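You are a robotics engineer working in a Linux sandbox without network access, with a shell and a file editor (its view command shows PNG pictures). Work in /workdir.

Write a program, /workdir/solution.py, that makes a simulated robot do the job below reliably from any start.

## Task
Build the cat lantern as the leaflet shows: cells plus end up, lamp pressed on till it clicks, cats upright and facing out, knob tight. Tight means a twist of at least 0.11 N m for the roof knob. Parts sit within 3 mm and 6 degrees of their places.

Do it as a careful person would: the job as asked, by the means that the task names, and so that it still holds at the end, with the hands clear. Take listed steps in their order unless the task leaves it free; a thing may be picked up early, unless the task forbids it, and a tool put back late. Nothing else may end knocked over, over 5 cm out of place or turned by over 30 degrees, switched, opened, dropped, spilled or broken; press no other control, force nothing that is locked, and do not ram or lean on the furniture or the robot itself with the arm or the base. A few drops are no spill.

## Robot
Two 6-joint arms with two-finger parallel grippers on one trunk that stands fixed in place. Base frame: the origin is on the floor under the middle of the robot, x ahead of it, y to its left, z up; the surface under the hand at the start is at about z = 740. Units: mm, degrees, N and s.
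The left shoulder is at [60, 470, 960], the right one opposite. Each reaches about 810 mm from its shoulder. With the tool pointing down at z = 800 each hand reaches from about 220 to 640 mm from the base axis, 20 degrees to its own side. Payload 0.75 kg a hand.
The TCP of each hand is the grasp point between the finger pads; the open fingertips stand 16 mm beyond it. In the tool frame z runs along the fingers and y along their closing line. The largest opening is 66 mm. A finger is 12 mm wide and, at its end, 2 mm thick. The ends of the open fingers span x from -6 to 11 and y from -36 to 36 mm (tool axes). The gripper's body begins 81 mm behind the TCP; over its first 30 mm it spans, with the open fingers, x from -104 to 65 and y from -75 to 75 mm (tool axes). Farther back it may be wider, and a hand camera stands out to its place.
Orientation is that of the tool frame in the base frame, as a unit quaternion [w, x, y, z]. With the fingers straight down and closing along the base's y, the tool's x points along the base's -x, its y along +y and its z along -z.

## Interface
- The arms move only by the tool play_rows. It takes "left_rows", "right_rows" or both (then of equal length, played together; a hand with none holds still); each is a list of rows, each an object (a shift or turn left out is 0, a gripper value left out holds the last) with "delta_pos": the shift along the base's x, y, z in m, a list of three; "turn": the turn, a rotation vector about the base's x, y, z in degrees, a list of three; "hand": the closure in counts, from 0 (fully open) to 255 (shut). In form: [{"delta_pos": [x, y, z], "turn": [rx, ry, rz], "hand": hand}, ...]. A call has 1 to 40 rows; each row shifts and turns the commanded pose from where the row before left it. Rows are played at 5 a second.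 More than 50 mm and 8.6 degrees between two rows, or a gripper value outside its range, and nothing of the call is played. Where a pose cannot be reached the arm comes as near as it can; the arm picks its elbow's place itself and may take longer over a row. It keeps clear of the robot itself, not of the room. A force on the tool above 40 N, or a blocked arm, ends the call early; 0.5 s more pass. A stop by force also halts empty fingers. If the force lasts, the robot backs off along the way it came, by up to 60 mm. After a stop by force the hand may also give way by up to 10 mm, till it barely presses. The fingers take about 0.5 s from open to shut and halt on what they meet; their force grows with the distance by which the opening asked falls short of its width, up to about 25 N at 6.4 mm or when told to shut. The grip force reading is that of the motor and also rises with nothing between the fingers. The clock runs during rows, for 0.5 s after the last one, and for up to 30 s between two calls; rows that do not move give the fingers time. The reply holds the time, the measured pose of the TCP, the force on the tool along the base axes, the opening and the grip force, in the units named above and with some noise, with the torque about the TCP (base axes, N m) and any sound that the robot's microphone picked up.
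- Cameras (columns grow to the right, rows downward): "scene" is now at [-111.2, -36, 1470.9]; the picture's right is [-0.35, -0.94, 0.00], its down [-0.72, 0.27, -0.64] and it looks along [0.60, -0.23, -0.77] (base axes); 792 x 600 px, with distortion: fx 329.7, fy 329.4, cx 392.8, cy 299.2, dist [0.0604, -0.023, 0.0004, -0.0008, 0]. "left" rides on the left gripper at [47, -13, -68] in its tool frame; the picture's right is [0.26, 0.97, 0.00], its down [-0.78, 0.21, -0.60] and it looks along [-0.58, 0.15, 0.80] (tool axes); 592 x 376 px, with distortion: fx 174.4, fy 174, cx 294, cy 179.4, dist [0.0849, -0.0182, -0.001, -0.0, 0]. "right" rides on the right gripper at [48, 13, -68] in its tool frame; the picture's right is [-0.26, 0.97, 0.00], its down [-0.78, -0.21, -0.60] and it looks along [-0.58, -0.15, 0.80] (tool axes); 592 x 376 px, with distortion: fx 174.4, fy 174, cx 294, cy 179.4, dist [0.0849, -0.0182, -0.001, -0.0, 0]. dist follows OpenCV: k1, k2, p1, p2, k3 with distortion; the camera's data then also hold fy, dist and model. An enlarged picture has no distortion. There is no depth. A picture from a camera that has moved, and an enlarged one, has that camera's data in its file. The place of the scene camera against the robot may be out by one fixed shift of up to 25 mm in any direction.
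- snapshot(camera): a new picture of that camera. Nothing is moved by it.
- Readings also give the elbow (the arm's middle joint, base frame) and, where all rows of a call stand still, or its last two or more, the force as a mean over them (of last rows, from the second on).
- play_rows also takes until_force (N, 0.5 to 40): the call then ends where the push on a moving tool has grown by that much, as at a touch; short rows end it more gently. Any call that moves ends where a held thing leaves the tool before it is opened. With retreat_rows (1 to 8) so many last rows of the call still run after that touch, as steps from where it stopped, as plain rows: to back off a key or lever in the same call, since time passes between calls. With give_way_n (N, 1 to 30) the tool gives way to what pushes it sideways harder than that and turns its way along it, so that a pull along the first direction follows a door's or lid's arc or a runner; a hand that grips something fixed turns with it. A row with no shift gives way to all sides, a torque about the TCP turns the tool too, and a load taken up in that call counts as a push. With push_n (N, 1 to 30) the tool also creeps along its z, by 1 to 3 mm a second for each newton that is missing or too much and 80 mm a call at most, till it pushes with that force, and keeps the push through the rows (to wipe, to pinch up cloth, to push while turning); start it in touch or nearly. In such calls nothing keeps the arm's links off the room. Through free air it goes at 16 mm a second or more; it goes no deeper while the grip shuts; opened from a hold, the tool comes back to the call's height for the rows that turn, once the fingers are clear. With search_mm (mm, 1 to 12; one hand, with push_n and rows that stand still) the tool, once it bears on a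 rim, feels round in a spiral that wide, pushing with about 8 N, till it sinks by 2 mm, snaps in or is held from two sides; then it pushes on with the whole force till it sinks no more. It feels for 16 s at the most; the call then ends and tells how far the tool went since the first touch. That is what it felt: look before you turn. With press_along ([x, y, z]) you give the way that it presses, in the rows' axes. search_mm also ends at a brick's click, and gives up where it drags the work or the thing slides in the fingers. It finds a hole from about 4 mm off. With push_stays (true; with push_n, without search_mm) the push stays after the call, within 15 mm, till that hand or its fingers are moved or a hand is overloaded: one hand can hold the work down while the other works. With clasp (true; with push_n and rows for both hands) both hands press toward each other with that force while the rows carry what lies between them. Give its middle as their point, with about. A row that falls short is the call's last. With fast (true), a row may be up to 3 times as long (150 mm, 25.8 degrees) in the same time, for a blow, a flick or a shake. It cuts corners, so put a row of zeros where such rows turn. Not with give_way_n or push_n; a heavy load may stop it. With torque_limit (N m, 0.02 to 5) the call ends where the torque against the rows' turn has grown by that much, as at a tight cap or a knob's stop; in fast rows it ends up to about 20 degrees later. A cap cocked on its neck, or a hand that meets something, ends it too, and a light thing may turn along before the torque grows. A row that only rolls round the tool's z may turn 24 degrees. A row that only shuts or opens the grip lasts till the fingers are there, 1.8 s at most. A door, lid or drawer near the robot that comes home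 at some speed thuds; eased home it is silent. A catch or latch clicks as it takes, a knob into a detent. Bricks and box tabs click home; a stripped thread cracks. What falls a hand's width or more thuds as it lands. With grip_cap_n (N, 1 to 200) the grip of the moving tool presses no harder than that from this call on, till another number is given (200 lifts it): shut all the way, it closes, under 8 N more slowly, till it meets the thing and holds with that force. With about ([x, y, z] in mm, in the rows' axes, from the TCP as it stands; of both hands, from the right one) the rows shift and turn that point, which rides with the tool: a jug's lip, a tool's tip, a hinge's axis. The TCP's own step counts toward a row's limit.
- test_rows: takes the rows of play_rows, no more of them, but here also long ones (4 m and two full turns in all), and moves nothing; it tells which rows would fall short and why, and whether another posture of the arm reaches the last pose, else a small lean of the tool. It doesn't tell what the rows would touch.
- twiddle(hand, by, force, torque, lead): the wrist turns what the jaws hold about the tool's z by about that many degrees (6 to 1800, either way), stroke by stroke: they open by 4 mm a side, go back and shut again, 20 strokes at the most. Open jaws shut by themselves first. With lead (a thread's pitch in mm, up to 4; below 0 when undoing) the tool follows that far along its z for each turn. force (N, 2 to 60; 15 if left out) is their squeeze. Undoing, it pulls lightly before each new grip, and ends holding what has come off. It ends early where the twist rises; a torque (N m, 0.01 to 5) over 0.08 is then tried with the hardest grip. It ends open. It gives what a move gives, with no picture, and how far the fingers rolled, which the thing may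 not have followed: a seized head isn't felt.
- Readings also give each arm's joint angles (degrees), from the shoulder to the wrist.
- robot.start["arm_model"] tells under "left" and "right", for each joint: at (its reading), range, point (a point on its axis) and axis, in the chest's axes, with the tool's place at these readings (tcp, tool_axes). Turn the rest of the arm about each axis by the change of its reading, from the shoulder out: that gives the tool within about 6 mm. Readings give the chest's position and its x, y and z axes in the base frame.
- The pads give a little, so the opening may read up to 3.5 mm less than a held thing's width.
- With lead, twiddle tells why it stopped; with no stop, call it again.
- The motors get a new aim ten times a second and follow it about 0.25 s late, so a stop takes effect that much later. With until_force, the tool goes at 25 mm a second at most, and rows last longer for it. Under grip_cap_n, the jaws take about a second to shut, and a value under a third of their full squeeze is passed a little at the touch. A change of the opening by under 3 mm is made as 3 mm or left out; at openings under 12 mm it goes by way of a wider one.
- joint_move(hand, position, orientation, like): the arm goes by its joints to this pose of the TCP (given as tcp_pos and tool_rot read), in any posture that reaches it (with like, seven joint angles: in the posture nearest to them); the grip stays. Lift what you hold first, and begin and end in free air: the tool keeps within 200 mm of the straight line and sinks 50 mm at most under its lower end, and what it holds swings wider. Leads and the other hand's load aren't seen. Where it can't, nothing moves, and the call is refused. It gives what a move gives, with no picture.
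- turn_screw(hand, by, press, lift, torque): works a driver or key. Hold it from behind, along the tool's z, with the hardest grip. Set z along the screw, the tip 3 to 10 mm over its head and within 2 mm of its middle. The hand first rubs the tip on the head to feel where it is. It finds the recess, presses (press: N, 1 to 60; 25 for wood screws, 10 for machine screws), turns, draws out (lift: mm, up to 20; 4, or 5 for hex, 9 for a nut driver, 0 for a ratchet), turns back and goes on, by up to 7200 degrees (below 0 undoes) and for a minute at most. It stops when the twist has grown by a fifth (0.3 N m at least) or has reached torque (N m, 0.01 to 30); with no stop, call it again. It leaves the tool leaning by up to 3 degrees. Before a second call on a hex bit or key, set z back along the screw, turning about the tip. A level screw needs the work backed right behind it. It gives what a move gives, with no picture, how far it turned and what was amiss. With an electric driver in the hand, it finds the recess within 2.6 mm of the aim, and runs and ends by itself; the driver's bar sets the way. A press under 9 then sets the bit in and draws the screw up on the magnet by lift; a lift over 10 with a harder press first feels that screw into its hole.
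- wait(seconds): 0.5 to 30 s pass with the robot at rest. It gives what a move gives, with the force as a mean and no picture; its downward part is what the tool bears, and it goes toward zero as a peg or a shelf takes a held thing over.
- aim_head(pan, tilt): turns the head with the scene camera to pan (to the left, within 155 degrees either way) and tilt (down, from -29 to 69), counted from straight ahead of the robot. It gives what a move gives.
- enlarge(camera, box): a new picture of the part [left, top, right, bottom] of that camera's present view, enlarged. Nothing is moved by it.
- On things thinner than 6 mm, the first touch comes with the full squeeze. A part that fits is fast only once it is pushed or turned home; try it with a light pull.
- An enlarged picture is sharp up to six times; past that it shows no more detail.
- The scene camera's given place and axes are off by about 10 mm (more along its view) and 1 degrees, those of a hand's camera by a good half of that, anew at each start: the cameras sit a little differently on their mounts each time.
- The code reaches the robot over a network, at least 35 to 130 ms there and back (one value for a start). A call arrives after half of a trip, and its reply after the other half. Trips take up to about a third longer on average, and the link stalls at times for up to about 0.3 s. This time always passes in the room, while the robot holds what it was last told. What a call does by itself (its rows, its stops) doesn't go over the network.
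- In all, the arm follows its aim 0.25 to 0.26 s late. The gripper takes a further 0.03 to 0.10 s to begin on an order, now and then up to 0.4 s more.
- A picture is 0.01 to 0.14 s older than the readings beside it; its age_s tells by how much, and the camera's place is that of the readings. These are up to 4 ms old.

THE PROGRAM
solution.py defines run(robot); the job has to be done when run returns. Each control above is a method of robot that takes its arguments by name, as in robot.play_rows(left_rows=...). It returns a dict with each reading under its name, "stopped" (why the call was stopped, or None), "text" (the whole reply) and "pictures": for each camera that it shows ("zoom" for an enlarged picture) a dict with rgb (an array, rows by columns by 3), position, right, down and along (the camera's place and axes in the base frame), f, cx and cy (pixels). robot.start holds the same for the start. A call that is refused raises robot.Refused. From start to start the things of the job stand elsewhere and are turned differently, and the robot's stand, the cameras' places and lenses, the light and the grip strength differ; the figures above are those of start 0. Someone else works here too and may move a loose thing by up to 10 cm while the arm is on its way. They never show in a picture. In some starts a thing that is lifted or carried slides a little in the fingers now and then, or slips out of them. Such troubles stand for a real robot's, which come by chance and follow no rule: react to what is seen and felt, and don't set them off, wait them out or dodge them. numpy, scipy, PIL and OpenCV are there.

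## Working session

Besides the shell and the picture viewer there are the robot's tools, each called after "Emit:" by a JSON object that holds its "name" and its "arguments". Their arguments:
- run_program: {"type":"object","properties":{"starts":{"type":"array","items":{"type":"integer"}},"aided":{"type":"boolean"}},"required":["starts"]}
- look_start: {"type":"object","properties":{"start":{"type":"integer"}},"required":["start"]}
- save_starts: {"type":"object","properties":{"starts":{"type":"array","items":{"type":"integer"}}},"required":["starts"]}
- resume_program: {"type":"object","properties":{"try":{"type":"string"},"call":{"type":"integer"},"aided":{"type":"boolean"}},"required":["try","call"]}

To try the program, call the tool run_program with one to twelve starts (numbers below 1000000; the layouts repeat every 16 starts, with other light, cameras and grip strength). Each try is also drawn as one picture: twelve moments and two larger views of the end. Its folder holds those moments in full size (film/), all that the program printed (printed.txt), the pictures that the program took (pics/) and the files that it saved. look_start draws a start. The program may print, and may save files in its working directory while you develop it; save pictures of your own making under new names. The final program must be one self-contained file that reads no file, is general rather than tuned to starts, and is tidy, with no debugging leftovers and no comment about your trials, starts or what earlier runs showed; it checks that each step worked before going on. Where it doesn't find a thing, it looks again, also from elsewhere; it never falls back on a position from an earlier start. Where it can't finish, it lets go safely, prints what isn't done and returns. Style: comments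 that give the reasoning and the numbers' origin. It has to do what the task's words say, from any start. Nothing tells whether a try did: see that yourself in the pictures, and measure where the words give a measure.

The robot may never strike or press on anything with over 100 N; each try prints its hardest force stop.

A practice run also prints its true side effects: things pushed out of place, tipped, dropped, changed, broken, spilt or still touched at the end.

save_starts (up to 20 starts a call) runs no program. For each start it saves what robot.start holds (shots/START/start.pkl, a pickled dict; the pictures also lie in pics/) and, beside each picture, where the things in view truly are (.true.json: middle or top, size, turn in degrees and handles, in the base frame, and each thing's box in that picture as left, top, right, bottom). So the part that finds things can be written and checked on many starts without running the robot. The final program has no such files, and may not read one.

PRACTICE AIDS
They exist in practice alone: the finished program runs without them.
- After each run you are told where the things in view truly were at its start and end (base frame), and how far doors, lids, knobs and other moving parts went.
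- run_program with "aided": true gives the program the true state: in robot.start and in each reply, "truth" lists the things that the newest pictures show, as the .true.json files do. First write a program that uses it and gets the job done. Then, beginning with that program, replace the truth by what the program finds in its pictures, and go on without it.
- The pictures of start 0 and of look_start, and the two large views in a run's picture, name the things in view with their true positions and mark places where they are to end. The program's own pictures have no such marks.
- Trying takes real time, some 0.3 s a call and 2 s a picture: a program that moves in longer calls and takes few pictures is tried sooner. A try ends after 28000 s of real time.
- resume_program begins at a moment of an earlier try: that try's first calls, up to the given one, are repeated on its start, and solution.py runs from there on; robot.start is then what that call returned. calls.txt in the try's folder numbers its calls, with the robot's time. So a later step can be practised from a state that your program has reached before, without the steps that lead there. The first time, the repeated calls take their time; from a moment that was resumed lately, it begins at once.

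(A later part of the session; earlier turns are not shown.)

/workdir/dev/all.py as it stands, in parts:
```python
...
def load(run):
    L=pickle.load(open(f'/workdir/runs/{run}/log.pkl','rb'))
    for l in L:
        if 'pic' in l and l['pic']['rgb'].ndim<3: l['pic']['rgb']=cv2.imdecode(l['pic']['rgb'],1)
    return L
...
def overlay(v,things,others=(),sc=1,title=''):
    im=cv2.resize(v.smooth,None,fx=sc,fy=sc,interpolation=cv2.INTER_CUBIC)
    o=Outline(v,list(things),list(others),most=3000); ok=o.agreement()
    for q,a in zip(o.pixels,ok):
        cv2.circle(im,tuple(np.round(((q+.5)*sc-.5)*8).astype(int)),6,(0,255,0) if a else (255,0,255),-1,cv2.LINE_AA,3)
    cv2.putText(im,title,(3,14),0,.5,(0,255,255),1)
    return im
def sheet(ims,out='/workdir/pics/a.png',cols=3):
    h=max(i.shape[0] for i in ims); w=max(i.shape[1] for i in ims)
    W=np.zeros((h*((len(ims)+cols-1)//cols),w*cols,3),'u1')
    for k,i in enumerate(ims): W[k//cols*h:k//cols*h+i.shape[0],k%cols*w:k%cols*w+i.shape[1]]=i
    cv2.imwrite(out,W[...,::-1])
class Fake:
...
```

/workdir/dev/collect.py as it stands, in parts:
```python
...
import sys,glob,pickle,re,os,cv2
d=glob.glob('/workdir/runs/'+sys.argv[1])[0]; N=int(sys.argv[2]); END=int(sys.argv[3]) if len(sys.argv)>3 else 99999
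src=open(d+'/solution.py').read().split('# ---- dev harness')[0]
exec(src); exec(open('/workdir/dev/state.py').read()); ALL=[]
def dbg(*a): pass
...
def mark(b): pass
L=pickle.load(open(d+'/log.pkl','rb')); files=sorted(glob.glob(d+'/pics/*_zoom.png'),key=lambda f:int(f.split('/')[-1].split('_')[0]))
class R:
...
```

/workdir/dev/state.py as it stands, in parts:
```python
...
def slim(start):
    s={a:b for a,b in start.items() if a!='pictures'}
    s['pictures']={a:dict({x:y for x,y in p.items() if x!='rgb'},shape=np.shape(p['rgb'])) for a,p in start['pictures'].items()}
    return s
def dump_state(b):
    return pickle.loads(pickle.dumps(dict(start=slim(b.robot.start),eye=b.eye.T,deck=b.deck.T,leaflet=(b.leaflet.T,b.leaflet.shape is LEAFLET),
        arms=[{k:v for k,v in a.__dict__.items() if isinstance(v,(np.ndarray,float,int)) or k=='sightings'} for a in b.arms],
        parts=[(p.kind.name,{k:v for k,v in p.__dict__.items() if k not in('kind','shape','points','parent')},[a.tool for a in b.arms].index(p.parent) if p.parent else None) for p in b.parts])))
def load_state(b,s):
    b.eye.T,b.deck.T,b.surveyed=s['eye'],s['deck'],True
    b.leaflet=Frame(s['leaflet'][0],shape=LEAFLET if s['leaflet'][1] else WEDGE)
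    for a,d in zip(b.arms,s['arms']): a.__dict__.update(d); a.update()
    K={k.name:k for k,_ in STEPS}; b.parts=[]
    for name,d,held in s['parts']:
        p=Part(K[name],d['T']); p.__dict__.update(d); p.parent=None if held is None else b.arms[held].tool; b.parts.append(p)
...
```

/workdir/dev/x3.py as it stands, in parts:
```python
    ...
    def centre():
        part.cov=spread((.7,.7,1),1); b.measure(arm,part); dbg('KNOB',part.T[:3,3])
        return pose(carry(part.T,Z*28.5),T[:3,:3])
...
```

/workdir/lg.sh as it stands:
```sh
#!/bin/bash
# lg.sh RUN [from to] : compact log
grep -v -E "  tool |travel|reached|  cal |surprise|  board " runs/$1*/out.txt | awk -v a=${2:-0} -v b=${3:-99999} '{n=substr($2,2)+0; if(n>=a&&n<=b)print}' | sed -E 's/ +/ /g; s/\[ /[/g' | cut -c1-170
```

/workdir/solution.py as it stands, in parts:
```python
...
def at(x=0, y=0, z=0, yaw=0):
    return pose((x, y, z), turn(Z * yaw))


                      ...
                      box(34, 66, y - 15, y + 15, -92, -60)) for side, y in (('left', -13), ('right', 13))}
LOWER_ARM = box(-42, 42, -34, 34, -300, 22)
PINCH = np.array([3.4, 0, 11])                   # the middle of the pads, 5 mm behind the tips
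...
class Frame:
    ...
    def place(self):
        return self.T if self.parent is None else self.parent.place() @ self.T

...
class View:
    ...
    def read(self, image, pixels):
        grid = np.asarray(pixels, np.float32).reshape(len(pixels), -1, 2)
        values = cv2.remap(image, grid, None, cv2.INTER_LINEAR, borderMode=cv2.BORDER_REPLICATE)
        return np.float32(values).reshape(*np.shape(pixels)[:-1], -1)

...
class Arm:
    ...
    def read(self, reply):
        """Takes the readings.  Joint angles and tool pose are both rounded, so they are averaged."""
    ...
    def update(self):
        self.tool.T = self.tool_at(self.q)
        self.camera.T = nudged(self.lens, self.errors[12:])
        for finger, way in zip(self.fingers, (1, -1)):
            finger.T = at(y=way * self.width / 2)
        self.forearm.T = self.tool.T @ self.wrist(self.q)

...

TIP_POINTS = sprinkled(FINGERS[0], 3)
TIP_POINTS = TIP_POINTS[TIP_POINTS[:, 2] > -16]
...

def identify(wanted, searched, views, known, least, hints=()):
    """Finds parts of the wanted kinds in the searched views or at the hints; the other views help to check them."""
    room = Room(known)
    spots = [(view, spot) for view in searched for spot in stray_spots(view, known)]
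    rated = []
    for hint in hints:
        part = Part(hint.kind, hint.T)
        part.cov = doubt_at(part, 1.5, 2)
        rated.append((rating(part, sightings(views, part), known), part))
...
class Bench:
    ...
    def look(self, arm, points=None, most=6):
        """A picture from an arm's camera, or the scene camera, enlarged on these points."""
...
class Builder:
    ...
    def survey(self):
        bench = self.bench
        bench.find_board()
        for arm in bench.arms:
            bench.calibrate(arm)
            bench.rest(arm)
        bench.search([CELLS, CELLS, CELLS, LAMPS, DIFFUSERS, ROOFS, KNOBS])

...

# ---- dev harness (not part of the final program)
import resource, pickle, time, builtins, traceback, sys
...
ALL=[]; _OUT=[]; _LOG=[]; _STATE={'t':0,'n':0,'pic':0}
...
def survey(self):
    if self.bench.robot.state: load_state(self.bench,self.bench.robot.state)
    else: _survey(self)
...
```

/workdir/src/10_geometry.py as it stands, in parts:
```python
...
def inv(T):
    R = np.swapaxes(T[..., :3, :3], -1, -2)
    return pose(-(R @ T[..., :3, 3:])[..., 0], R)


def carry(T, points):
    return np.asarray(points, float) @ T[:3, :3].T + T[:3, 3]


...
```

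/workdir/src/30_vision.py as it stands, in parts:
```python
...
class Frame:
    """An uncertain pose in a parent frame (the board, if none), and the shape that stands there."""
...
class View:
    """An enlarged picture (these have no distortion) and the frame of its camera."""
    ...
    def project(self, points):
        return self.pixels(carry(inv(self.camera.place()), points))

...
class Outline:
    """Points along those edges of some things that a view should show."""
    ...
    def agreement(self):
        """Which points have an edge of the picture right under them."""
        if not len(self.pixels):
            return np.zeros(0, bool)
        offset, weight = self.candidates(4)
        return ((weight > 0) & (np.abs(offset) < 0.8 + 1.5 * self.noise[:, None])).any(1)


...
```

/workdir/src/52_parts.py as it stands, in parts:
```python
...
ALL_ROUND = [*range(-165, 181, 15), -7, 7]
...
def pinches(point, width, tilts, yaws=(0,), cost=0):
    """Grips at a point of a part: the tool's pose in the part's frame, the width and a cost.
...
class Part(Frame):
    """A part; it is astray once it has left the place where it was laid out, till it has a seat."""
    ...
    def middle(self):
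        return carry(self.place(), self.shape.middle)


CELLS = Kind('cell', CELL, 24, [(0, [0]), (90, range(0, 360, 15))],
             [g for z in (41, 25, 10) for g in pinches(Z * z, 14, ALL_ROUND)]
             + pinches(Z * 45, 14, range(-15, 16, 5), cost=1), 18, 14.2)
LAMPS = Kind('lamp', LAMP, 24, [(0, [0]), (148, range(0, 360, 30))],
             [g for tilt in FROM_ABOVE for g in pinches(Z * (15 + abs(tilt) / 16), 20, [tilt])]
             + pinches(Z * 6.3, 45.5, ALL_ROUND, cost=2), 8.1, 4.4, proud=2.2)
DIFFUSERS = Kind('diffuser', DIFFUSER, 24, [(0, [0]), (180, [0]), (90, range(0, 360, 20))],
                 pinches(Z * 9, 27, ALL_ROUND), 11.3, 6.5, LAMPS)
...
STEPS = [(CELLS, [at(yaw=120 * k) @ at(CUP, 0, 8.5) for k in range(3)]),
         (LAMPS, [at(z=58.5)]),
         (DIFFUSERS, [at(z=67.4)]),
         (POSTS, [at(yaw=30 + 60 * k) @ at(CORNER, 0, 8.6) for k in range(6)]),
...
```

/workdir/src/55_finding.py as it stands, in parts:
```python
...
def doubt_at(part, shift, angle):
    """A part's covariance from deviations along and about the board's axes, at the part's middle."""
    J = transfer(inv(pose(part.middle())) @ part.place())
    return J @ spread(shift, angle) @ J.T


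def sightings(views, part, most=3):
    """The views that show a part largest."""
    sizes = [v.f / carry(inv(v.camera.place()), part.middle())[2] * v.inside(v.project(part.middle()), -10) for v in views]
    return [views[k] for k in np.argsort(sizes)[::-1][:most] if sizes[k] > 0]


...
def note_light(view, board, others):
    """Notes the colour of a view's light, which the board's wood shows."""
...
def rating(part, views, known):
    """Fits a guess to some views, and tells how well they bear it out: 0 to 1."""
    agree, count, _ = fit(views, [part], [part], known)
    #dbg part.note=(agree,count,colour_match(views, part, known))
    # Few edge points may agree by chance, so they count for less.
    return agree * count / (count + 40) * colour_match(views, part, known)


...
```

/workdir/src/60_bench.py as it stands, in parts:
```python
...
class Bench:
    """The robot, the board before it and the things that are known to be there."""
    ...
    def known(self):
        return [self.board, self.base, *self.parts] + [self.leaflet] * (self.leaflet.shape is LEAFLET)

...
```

```bash
cd /workdir && python - <<'E'
s=open('src/52_parts.py').read()
s=s.replace("pinches(Z * 6.3, 45.5, ALL_ROUND, cost=2), 8.1, 4.4, proud=2.2)","pinches(Z * 6.3, 46, ALL_ROUND, cost=2), 7, 3.4, proud=1.3)")
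s=s.replace("(LAMPS, [at(z=58.5)])","(LAMPS, [at(z=59.6)])").replace("(DIFFUSERS, [at(z=67.4)])","(DIFFUSERS, [at(z=67.9)])")
open('src/52_parts.py','w').write(s)
E
./lg.sh 019_start59 105 135; cat dev/d1.py | head -40; cat > dev/sv.py <<'E'
# sv.py RUN... : replays the survey of a run, and saves its views to keep/sv_RUN.pkl
import sys,glob,pickle,re,os,cv2
for RUN in sys.argv[1:]:
    d=glob.glob('/workdir/runs/'+RUN)[0]; G={}
    exec(open(d+'/solution.py').read().split('# ---- dev harness')[0],G); G.update(ALL=[],dbg=lambda *a:0,keep=lambda *a:0,mark=lambda b:0)
    exec(open('/workdir/dev/state.py').read(),G)
    L=pickle.load(open(d+'/log.pkl','rb')); files=sorted(glob.glob(d+'/pics/*_zoom.png'),key=lambda f:int(f.split('/')[-1].split('_')[0]))
    class R:
        start=L[0][2]; n=0; k=0; Refused=KeyError
        def __getattr__(s,name):
            def g(**k):
                s.n+=1; nm,kk,r=L[s.n]
                assert nm==name,s.n
                if name=='enlarge': r=dict(r,pictures={'zoom':dict(r['pictures']['zoom'],rgb=cv2.imread(files[s.k])[...,::-1].copy())}); s.k+=1
                return r
            return g
    r=R(); B=G['Builder'](r); look=G['Bench'].look
    def lk(self,*a,**k): v=look(self,*a,**k); v.png=cv2.imencode('.png',cv2.imread(files[r.k-1])[...,::-1])[1]; v.scene=a[0] is None; return v
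    G['Bench'].look=lk
    names={id(G['DECK']):'DECK',id(G['LOWER_ARM']):'LOWER_ARM',id(G['FINGERS'][0]):'FINGERS[0]',id(G['FINGERS'][1]):'FINGERS[1]',id(G['PALMS']['left']):'PALMS["left"]',id(G['PALMS']['right']):'PALMS["right"]'}
    def ident(wanted,searched,views,*a):
        pickle.dump(dict(state=G['dump_state'](B.bench),views=[dict(png=v.png,f=v.f,cx=v.centre[0],cy=v.centre[1],cam=v.camera.place(),scene=v.scene,covers=[(c.T,names[id(c.shape)]) for c in v.covers]) for v in views]),open('/workdir/keep/sv_%s.pkl'%RUN,'wb'))
        raise StopIteration
    G['identify']=ident
    try: B.survey()
    except StopIteration: print(RUN,'ok',r.n,flush=True)
    except Exception as e: print(RUN,'failed',repr(e),flush=True)
E
python dev/sv.py 019_start{49,50,51,52,53,54} 018_start{32,33,34,35,36,37} > /tmp/a.txt 2>&1 & python dev/sv.py 019_start{57,59,60,61,62,63} 018_start{39,40,42,43,45,46}; wait; cat /tmp/a.txt
```

```text
 224.4 #109 measure cell [(0.84, 86), (0.79, 220)] [-0.15 -0.22 0.16 -0.08 0.49 0.03]
 224.4 #109 SEATED cell [-0.15 -0.22 0.16 -0.08 0.49 0.03]
 224.4 #109 mem 273
 224.4 #109 CHOSE cell [-169.06 177.46 6.93] left tilt 90.00 [0. 0. 10.]
 241.0 #115 measure cell [(0.79, 118), (0.2, 285)] [-0.61 -0.03 0.5 -0.06 -0.48 0.43]
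 241.0 #118 measure cell [(0.81, 113), (0.9, 249)] [11.55 -1.58 -7.82 0.18 1.23 -0.61]
 244.2 #122 measure cell [(0.83, 113), (0.87, 282)] [-0.21 0.21 0.1 0.36 0.31 -0.4 ]
 249.9 #125 gripped cell 12.50 [-0.09 -0.22 -0.93 0.09 -0.04 0.18] [5.7 -10.5 0.5]
 251.9 #126 bring left inf 0 inf 6.60
 256.6 #130 measure cell [(0.77, 107), (0.82, 262)] [0.32 -0.26 0.08 -0.01 0.6 0.25]
 262.3 #135 measure cell [(0.75, 107), (0.74, 224)] [-0.1 -0.06 0.39 0.34 -0.27 -0. ]
from all import *
def refine(S,known):
    eye=Frame(S[0].camera.T); J=transfer(eye.T); eye.cov=J@spread(1.5,.5)@J.T
    for v in S: v.camera=eye
    return fit(S,known,[eye],[],wide=False)
def label(n):
    S,H,tr,L=survey(n); known=static(); t=time.time()
    r=refine(S,known); refine(S,known)
    spots=[(v,s) for v in S for s in stray_spots(v,known)]; t1=time.time()
    out=[]
    for kind,cnt in((ROOFS,1),(LAMPS,1),(CELLS,3),(KNOBS,1),(DIFFUSERS,1)):
        c=[]
        for v,s in spots:
            g=[(slid_to_edges(p,v),p) for p in guesses(kind,v,s)]
            c+=sorted(g,key=lambda x:-x[0])[:2]
        c.sort(key=lambda x:-x[0]); res=[]
        for sc,p in c[:8+4*cnt]:
            vs=sightings(S,p,1)+sightings(H,p,2); a,k,_=fit(vs,[p],[p],known); res.append((a,k,sc,p))
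        res.sort(key=lambda x:-x[0]); kept=[]
        for r in res:
            if all(norm(r[3].middle()-q[3].middle())>14 for q in kept): kept.append(r)
        print(n,kind.name,' | '.join('%.2f/%d/%.2f %s t%.0f'%(a,k,sc,np.round(p.middle()).astype(int),angle_between(p.T[:3,2],Z)) for a,k,sc,p in kept[:cnt+1]))
        out+=[(kind.name,q[3].T,q[0]) for q in kept[:cnt]]
    print(len(spots),'spots %.1f %.1f'%(t1-t,time.time()-t1),flush=True)
    return out
if __name__=='__main__':
    for n in map(int,sys.argv[1:]): pickle.dump(label(n),open('lab%d.pkl'%n,'wb'))
019_start57 ok 50
019_start59 ok 54
019_start60 ok 52
019_start61 ok 52
019_start62 ok 52
019_start63 ok 52
018_start39 ok 54
018_start40 ok 52
018_start42 ok 52
019_start49 ok 56
019_start50 ok 54
019_start51 ok 52
019_start52 ok 56
019_start53 ok 50
019_start54 ok 52
018_start32 ok 52
Traceback (most recent call last):
  File "/workdir/dev/sv.py", line 7, in <module>
    L=pickle.load(open(d+'/log.pkl','rb')); files=sorted(glob.glob(d+'/pics/*_zoom.png'),key=lambda f:int(f.split('/')[-1].split('_')[0]))
                  ~~~~^^^^^^^^^^^^^^^^^^^
FileNotFoundError: [Errno 2] No such file or directory: '/workdir/runs/018_start33/log.pkl'Traceback (most recent call last):
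  File "/workdir/dev/sv.py", line 7, in <module>
    L=pickle.load(open(d+'/log.pkl','rb')); files=sorted(glob.glob(d+'/pics/*_zoom.png'),key=lambda f:int(f.split('/')[-1].split('_')[0]))
                  ~~~~^^^^^^^^^^^^^^^^^^^
FileNotFoundError: [Errno 2] No such file or directory: '/workdir/runs/018_start43/log.pkl'
```

```bash
cd /workdir && python dev/sv.py 018_start36 && cat > dev/s1.py <<'E'
from all import *
exec(open('state.py').read())
def sv(run):
    D=pickle.load(open('/workdir/keep/sv_%s.pkl'%run,'rb')); n=int(run.split('start')[1])%16
    b=Bench(Fake(n)); load_state(b,D['state']); V=[]
    for v in D['views']:
        w=View(dict(v,rgb=cv2.imdecode(v['png'],1)),Frame(v['cam'])); w.scene=v['scene']; w.covers=[Frame(T,shape=eval(s)) for T,s in v['covers']]
        V.append(note_light(w,b.board,b.known()))
    return b,V
def crop(v,p,things,others,R=55,size=330):
    c=v.project(p); r=R*v.f/carry(inv(v.camera.place()),p)[2]; im=overlay(v,things,others) if things else v.smooth
    M=np.array([[size/2/r,0,size/2-c[0]*size/2/r],[0,size/2/r,size/2-c[1]*size/2/r]])
    return cv2.warpAffine(im,M,(size,size),flags=cv2.INTER_CUBIC)
if __name__=='__main__':
    ims=[]
    for run,xy in (('019_start52',(124,335)),('018_start36',(124,335)),('019_start59',(134.3,320)),('019_start59',(133.2,261))):
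        b,V=sv(run); p=Part(CELLS,at(*xy)); vs=sightings(V,p,5); p.cov=doubt_at(p,(3,3,.3),.7)
        r=rating(p,vs[:3],b.known()); print(run,r,p.note,p.middle(),[(v.scene,len(a),round(a.mean(),2) if len(a) else 0) for v in vs for a in [Outline(v,[p],b.known()).agreement()]],[v.camera.place()[:3,3] for v in vs])
        ims+=[crop(v,p.middle(),[p],b.known()) for v in vs]+[ims[0]*0]*(5-len(vs)) if ims else [crop(v,p.middle(),[p],b.known()) for v in vs]
    sheet(ims,cols=5)
E
cd dev; python s1.py
```

```text
018_start36 ok 54
019_start52 0.4116008635669284 (np.float64(0.8), 55, np.float64(0.8886836827013226)) [124.25 334.96  25.11] [(True, 5, np.float64(1.0)), (False, 55, np.float64(0.78)), (False, 0, 0)] [array([-597.1 ,   66.08,  716.74]), array([ 88.59, 301.66, 229.94]), array([-151.4 ,  350.87,  230.12])]
018_start36 0.47203975122183933 (np.float64(0.83), 100, np.float64(0.7962116285669579)) [124.09 334.76  25.26] [(True, 5, np.float64(1.0)), (False, 38, np.float64(0.82)), (False, 63, np.float64(0.9)), (False, 0, 0), (False, 0, 0)] [array([-588.68,   97.95,  721.96]), array([ 89.37, 420.27, 229.21]), array([ 88.94, 298.79, 229.52]), array([ 89.12, 140.81, 231.9 ]), array([-150.36,  350.6 ,  231.47])]
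019_start59 0.49575539774866406 (np.float64(0.8404255319148937), 94, np.float64(0.8409015607382403)) [134.12 320.    25.16] [(True, 31, np.float64(0.84)), (False, 63, np.float64(0.87)), (False, 3, np.float64(1.0)), (False, 0, 0)] [array([-565.43,  127.13,  716.31]), array([ 89.98, 300.03, 229.55]), array([ 89.36, 140.14, 237.74]), array([-149.38,  350.05,  228.77])]
019_start59 0.5542096982135184 (np.float64(0.8547008547008547), 117, np.float64(0.8701092261952239)) [133.13 260.97  25.2 ] [(True, 31, np.float64(0.87)), (False, 80, np.float64(0.84)), (False, 7, np.float64(1.0)), (False, 0, 0)] [array([-565.43,  127.13,  716.31]), array([ 89.98, 300.03, 229.55]), array([ 89.36, 140.14, 237.74]), array([-149.38,  350.05,  228.77])]
```

View /workdir/pics/a.png

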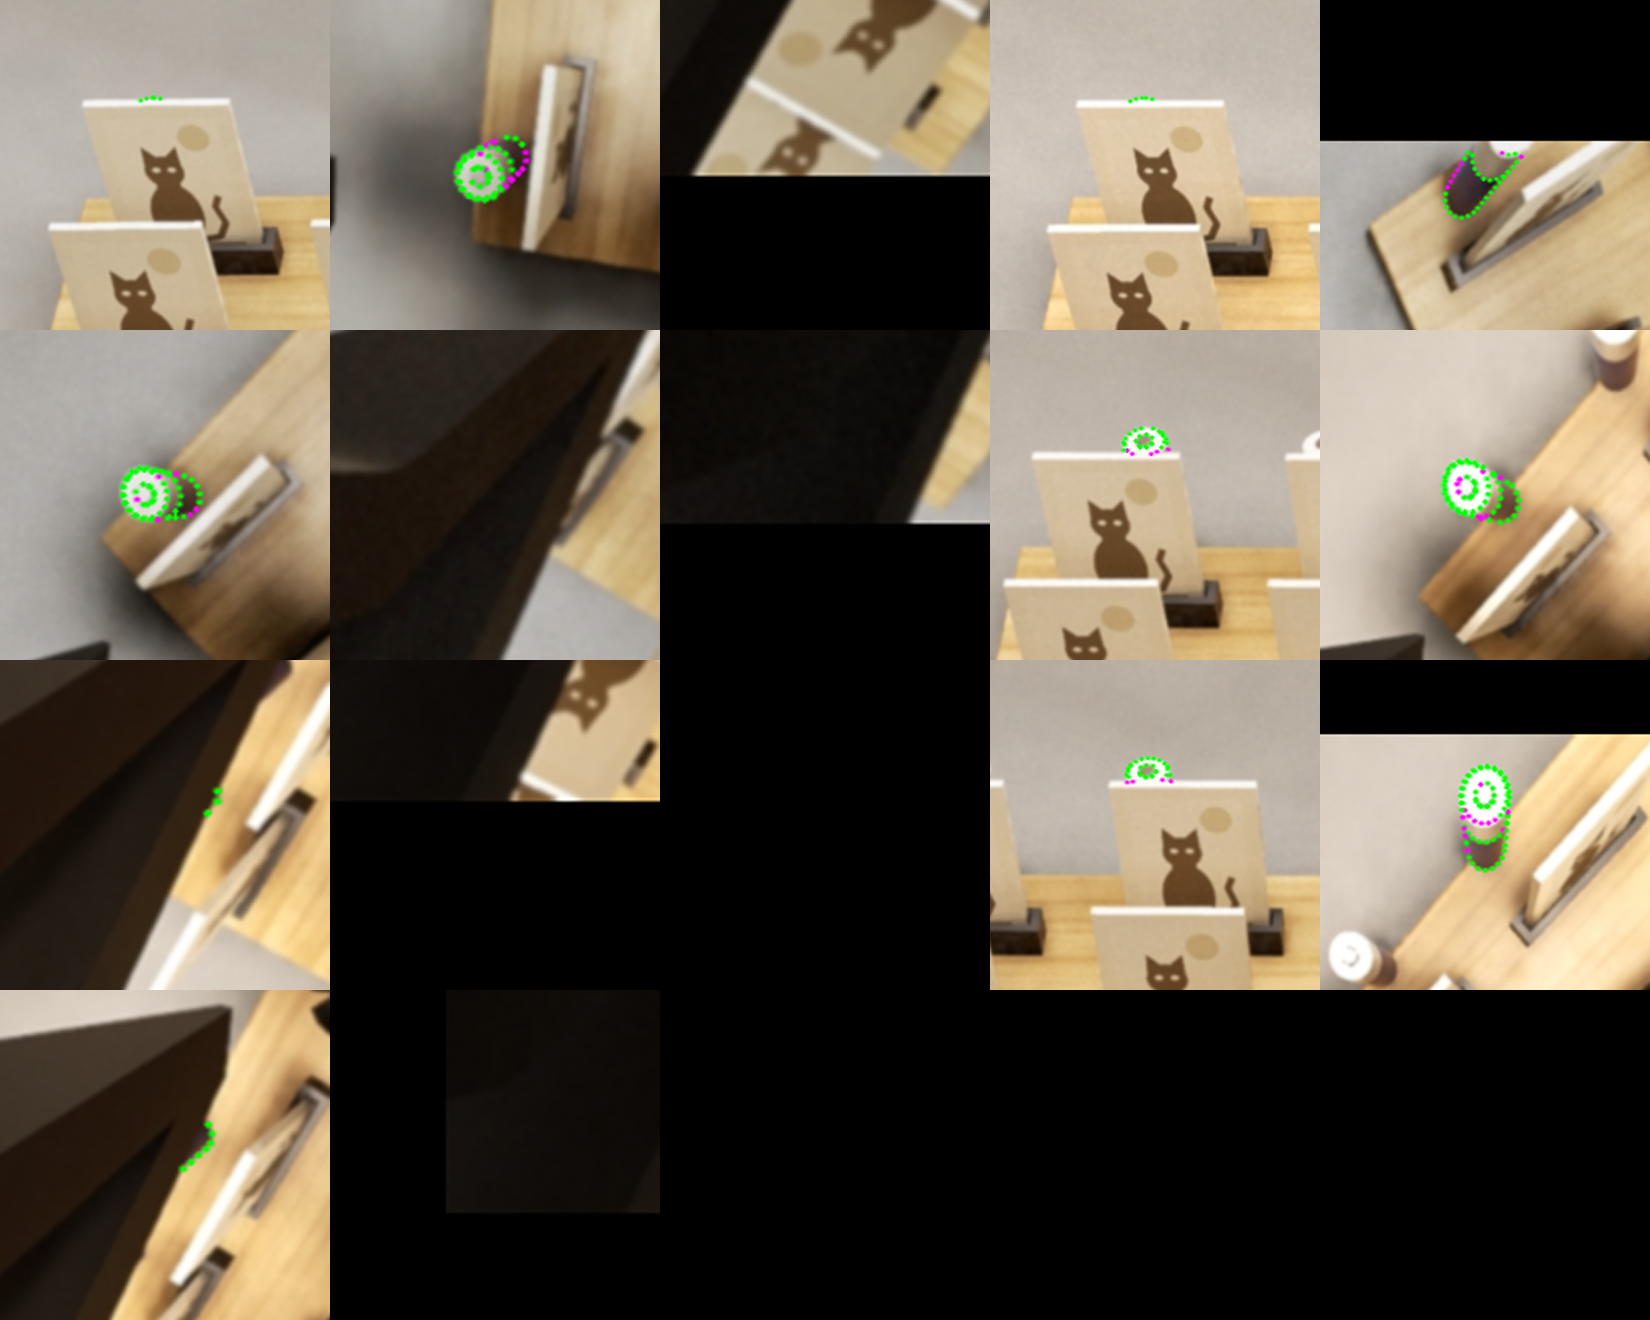

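```bash
cd /workdir && grep -E "STROKE|twist|SEATED knob|TROUBLE|reply" runs/019_start60/out.txt | awk '{n=substr($2,2)+0; if(n>960)print}' | sed -E 's/ +/ /g; s/\[ /[/g' | cut -c1-110; for s in 50 63; do echo $s; grep -E "STROKE|twist|SEATED knob|TROUBLE" runs/019_start$s/out.txt | sed -E 's/ +/ /g; s/\[ /[/g' | cut -c1-110 | tail -32; done
```

```text
1181.8 #962 STROKE right 56 [2.83 2.58 151.8 ] 0.02 [7.1 11.2 3.3] None
1185.8 #968 SEATED knob [0.66 0.32 6.85 0.23 -0.14 -0.05]
1207.7 #978 STROKE right 120 [1.3 0.91 148.96] -0.02 [-0.5 0.1 0. ] None
1232.7 #991 STROKE right 120 [0.99 0.59 148.15] 0.04 [1.2 2.6 0. ] None
1253.0 #1002 STROKE right 120 [0.78 0.42 147.34] 0.02 [-1.9 -2.9 -0.7] None
1281.4 #1016 STROKE right 144 [-0.41 -1.31 145.97] -0.03 [-2.3 -4. -0.7] None
1304.6 #1027 STROKE right 120 [0.64 -0.02 146.95] -0.03 [0.2 0.1 0.1] None
1329.4 #1038 STROKE right 144 [1.05 -0.18 149.19] -0.04 [-10.5 -15.9 -2.3] None
1351.4 #1049 STROKE right 144 [1.33 -0.09 145.9 ] 0.00 [-10.2 -16.8 -3.1] None
1377.7 #1063 STROKE right 144 [0.64 0.45 148.46] 0.02 [-9.1 -16. -0.9] None
1405.1 #1080 STROKE right 144 [0.04 -1.01 143.14] 0.06 [8.9 18. 4.8] None
1431.3 #1094 STROKE right 144 [-1.17 -2.27 144.91] -0.00 [-6.1 -9.1 -0.8] None
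1460.5 #1113 STROKE right 128 [-1.56 -1.02 143.21] 0.00 [-4.6 -6. 0.1] None
1485.2 #1129 STROKE right 120 [-0.78 0.08 143.88] 0.02 [-3.1 -4.5 -0.2] None
1507.3 #1141 STROKE right 128 [-2.2 -0.34 141.96] 0.07 [5.5 7.2 0. ] None
1509.3 #1143 twist 0.05
1510.1 #1144 twist 0.06
1510.8 #1145 twist 0.03
1511.6 #1146 twist 0.04
1512.3 #1147 twist 0.05
1513.1 #1148 twist 0.04
1513.8 #1149 twist 0.01
1514.6 #1150 twist 0.02
1515.4 #1151 twist 0.01
1516.1 #1152 twist 0.05
1516.9 #1153 twist 0.04
1517.6 #1154 twist 0.05
1518.4 #1155 twist 0.02
1519.1 #1156 twist 0.01
1519.9 #1157 twist 0.02
1544.5 #1174 STROKE right 0 [-0.24 0.25 148.44] 0.01 [9.7 9.3 0.9] 0
1569.7 #1192 STROKE right 136 [-1.14 -1.27 150.2 ] -0.02 [-1. -1.2 -0.1] None
1593.5 #1212 STROKE right 0 [-0.94 0.04 149.59] 0.01 [-8. -6.9 -0.6] 0
1612.5 #1226 STROKE right 0 [0.19 0.52 148.87] 0.01 [-13.4 -12.5 -0.3] 0
1631.0 #1239 STROKE right 0 [0.14 0.09 149.6 ] -0.01 [-11.9 -10.5 -4.7] 0
1648.6 #1257 STROKE right 0 [0.83 -0.58 143.85] -0.02 [17.6 14.6 0.4] 0
1667.6 #1273 STROKE right 0 [1.49 0.53 146.16] -0.00 [17.8 14.6 1.5] 0
1684.1 #1285 STROKE right 0 [1.94 0.34 148.17] -0.00 [-10.2 -9.7 -1. ] 0
1701.6 #1298 STROKE right 0 [1.86 0.49 152.49] -0.02 [4.3 4.3 1. ] 0
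1728.2 #1315 STROKE right 144 [0.87 -1.57 149.35] 0.01 [-2.4 -5.3 -0.2] None
1758.3 #1329 STROKE right 144 [0.32 -1.03 146.69] 0.04 [0.6 0. 0.2] None
1785.1 #1344 STROKE right 144 [-0.6 -0.74 142.17] 0.17 [-7.1 -13.5 0.7] None
1787.1 #1346 twist 0.22
1788.0 #1347 twist 0.06
1788.8 #1348 twist 0.07
1789.5 #1349 twist 0.08
1790.3 #1350 twist 0.10
1791.1 #1351 twist 0.04
1791.8 #1352 twist 0.04
1792.6 #1353 twist 0.05
1793.3 #1354 twist 0.00
1794.1 #1355 twist 0.09
1795.0 #1356 twist 0.06
1795.7 #1357 twist 0.06
1796.5 #1358 twist 0.03
1797.2 #1359 twist 0.07
1798.1 #1360 twist 0.02
1821.5 #1378 reply play_rows stopped in row 5 (right hand): the torque grew by the amount asked; the commanded
1821.5 #1378 STROKE right 104 [-1.39 -0.56 145.24] -0.00 [-3.6 -2.1 -0.4] stopped in row 5 (right hand): the t
1823.0 #1380 twist -0.05
1823.8 #1381 twist -0.03
1824.5 #1382 twist 0.01
1825.3 #1383 twist 0.02
1826.1 #1384 twist 0.05
1826.8 #1385 twist 0.06
1827.6 #1386 twist 0.08
1828.3 #1387 twist 0.11
1829.1 #1388 twist 0.11
1829.8 #1389 twist 0.17
1830.6 #1390 twist 0.19
1831.3 #1391 twist 0.19
1832.1 #1392 twist 0.18
1832.8 #1393 twist 0.15
1833.6 #1394 twist 0.15
1857.9 #1415 reply play_rows stopped in row 3 (right hand): the torque grew by the amount asked; the commanded
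1857.9 #1415 STROKE right 104 [-1.69 -1.55 146.07] -0.00 [-10.9 -11.1 -0.1] stopped in row 3 (right hand): the
1859.9 #1417 twist 0.01
1860.7 #1418 twist 0.03
1861.4 #1419 twist 0.09
1862.2 #1420 twist 0.10
1862.9 #1421 twist 0.25
1863.7 #1422 twist 0.23
1864.4 #1423 twist 0.27
1865.2 #1424 twist 0.26
1865.9 #1425 twist 0.34
1870.3 #1431 SEATED knob [-1.57 -1.15 4.25 -0.81 -3.89 -0.54]
1894.3 #1450 STROKE right 136 [-2.17 -1.43 143.94] 0.03 [-1.7 0.1 0.5] None
1918.2 #1465 STROKE right 144 [-0.81 0.53 140.22] 0.15 [9.3 15. 2.6] None
1919.8 #1467 twist 0.12
1920.6 #1468 twist 0.09
1921.4 #1469 twist 0.04
1922.5 #1470 twist 0.06
1923.3 #1471 twist 0.02
1924.0 #1472 twist 0.10
1924.8 #1473 twist 0.07
1925.5 #1474 twist 0.08
1926.3 #1475 twist 0.08
1927.0 #1476 twist 0.15
1927.8 #1477 twist 0.08
1928.6 #1478 twist -0.05
1929.4 #1479 twist 0.05
1930.2 #1480 twist 0.06
1930.9 #1481 twist 0.05
1953.3 #1493 reply play_rows stopped in row 9 (right hand): the torque grew by the amount asked; the commanded
1953.3 #1493 STROKE right 144 [0.31 -3.24 146.11] 0.05 [-11.3 -11.6 -1. ] stopped in row 9 (right hand): the t
1955.4 #1495 twist 0.03
1956.2 #1496 twist 0.00
1956.9 #1497 twist -0.02
1957.7 #1498 twist 0.01
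1958.4 #1499 twist 0.03
1959.2 #1500 twist 0.08
1959.9 #1501 twist 0.09
1960.7 #1502 twist 0.07
1961.4 #1503 twist 0.12
1962.2 #1504 twist 0.03
1962.9 #1505 twist 0.08
1963.8 #1506 twist 0.12
1964.5 #1507 twist 0.06
1965.3 #1508 twist 0.06
1966.0 #1509 twist 0.10
1987.8 #1528 reply play_rows stopped in row 7 (right hand): the torque grew by the amount asked; the commanded
1987.8 #1528 STROKE right 136 [-0.41 -3.55 147.02] 0.07 [-12.9 -11. -0.6] stopped in row 7 (right hand): the t
1989.3 #1530 twist -0.03
1990.1 #1531 twist -0.07
1991.0 #1532 twist -0.03
1991.7 #1533 twist -0.00
1992.5 #1534 twist 0.11
1993.2 #1535 twist 0.12
1994.0 #1536 twist 0.16
1994.7 #1537 twist 0.20
1995.7 #1538 twist 0.19
1996.4 #1539 twist 0.28
1999.7 #1545 SEATED knob [-1.29 -0.99 3.43 3.83 -1.59 -0.31]
2018.2 #1558 STROKE right 128 [-0.9 -1.79 148.21] -0.06 [-17.2 -14.8 -5.3] None
2038.1 #1575 STROKE right 0 [0.95 -1.57 145.76] -0.01 [1.6 1.5 -0.1] 0
2056.3 #1589 STROKE right 0 [2.32 0.03 143.56] 0.01 [19.3 17.4 1.5] 0
2069.0 #1599 STROKE right 0 [1.74 0.4 148.26] 0.04 [-6.3 -5.6 0.1] 0
2087.8 #1613 STROKE right 0 [2.58 -0.26 146.71] 0.00 [-13.5 -15.2 -0.4] 0
2104.4 #1627 STROKE right 0 [1.58 -0.25 146.4 ] -0.05 [5.4 4.1 0.5] 0
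2130.3 #1641 STROKE right 144 [-0.39 -1.7 138.8 ] 0.14 [7.2 11.4 0.4] None
2132.4 #1643 twist 0.22
2133.3 #1644 twist 0.04
2134.0 #1645 twist 0.01
2134.9 #1646 twist 0.01
2135.6 #1647 twist 0.05
2136.4 #1648 twist 0.02
2137.1 #1649 twist 0.01
2137.9 #1650 twist 0.04
2138.7 #1651 twist 0.04
2139.4 #1652 twist 0.02
2140.2 #1653 twist 0.01
2141.0 #1654 twist -0.01
2141.8 #1655 twist 0.02
2142.5 #1656 twist 0.01
2143.3 #1657 twist 0.05
2174.0 #1676 STROKE right 128 [0.32 0.95 145.38] 0.01 [9.5 15. 2. ] None
2195.3 #1692 STROKE right 0 [0.63 0.87 145.71] 0.00 [11.8 10.7 2.2] 0
2199.8 #1694 TROUBLE the knob does not get tight
2219.0 #1704 STROKE right 144 [0.3 -0.89 140.75] 0.09 [-9.2 -13.9 -6.8] None
2221.0 #1706 twist 0.12
2221.8 #1707 twist 0.30
2225.3 #1713 SEATED knob [0.31 -0.21 0.15 -0.03 -0.02 -0.96]
50
1706.1 #1216 twist 0.04
1706.8 #1217 twist 0.06
1707.7 #1218 twist -0.01
1708.5 #1219 twist 0.03
1709.2 #1220 twist -0.02
1710.0 #1221 twist 0.06
1710.7 #1222 twist 0.01
1711.5 #1223 twist -0.02
1712.3 #1224 twist 0.02
1713.0 #1225 twist 0.01
1713.8 #1226 twist -0.00
1714.5 #1227 twist 0.00
1715.3 #1228 twist -0.01
1741.8 #1245 STROKE right 120 [-2.71 -0.09 145.77] -0.02 [-8. -9.7 -2.5] None
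1764.2 #1262 STROKE right 0 [-2.46 0.17 147.63] -0.01 [14.2 11.7 2.4] 0
1786.8 #1281 STROKE right 0 [-2.2 -0.12 151.75] -0.03 [3.5 3.1 0.2] 0
1807.5 #1299 STROKE right 0 [-2.47 -0.47 145.81] -0.00 [0.8 0.9 -0.8] 0
1821.1 #1310 STROKE right 0 [-2.75 -0.71 143.78] 0.00 [-8.8 -7. -5.8] 0
1837.8 #1325 STROKE right 0 [-2.88 -0.86 146.3 ] -0.00 [12.1 9.4 -0.2] 0
1854.3 #1340 STROKE right 0 [-2.52 -0.5 146.8 ] 0.06 [-0.8 -2. 1.3] 0
1874.4 #1357 STROKE right 0 [-2.99 -0.89 147.08] 0.04 [6.3 4.9 -0.2] 0
1891.2 #1372 STROKE right 0 [-2.33 -0.3 146.87] 0.00 [21.4 17. 5. ] 0
1906.0 #1386 STROKE right 0 [-1.74 -0.09 147.19] 0.01 [4.6 3.6 0.6] 0
1921.1 #1400 STROKE right 0 [-2.1 -0.24 147.49] 0.03 [3.6 2.5 0.6] 0
1940.9 #1417 STROKE right 0 [-1.79 0.37 152.83] -0.01 [17.3 14.1 9.6] 0
1961.8 #1429 STROKE right 136 [-3.15 -0.19 148.58] 0.13 [-3.5 -3.4 -0.4] None
1987.5 #1448 STROKE right 136 [-2.41 -0.63 141.26] 0.02 [-15.2 -12.7 -3. ] stopped in row 3 (right hand): the 
1989.0 #1450 twist -0.00
1989.8 #1451 twist 0.03
1990.5 #1452 twist 0.14
1991.3 #1453 twist 0.28
1994.8 #1459 SEATED knob [-0.06 0.51 -0.01 0.71 -0.34 -0.84]
63
1634.7 #1134 twist 0.18
1635.5 #1135 twist 0.15
1636.3 #1136 twist 0.21
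1637.1 #1137 twist 0.14
1638.0 #1138 twist 0.12
1662.6 #1153 STROKE right 128 [0.22 0.47 140.81] 0.08 [13. 20.3 4. ] None
1664.7 #1155 twist 0.20
1665.5 #1156 twist 0.22
1666.3 #1157 twist -0.00
1667.1 #1158 twist 0.03
1667.9 #1159 twist 0.03
1668.7 #1160 twist 0.02
1669.6 #1161 twist 0.00
1670.4 #1162 twist 0.02
1671.2 #1163 twist 0.02
1672.0 #1164 twist 0.03
1672.8 #1165 twist 0.04
1673.6 #1166 twist 0.01
1674.4 #1167 twist 0.00
1675.2 #1168 twist -0.00
1676.0 #1169 twist 0.04
1703.6 #1187 STROKE right 120 [-1.58 -3.62 148.64] 0.00 [-7.3 -12.1 -4.2] None
1729.7 #1204 STROKE right 128 [-0.72 -1.79 147.08] 0.07 [-6. -8.7 -0.3] None
1755.0 #1220 STROKE right 136 [-0.26 0.32 147.53] -0.01 [11. 16.3 3.5] None
1786.5 #1241 STROKE right 120 [-2.39 -1.97 143.95] 0.15 [1.4 2.1 0. ] None
1806.9 #1256 STROKE right 136 [-1.89 -1.47 142.87] 0.05 [-14.3 -14.9 -0.5] stopped in row 4 (right hand): the 
1809.0 #1258 twist 0.08
1809.8 #1259 twist 0.04
1810.7 #1260 twist 0.17
1811.5 #1261 twist 0.22
1812.3 #1262 twist 0.32
1815.9 #1268 SEATED knob [-0.35 -0.27 0.02 0.29 -0.08 0.99]
```

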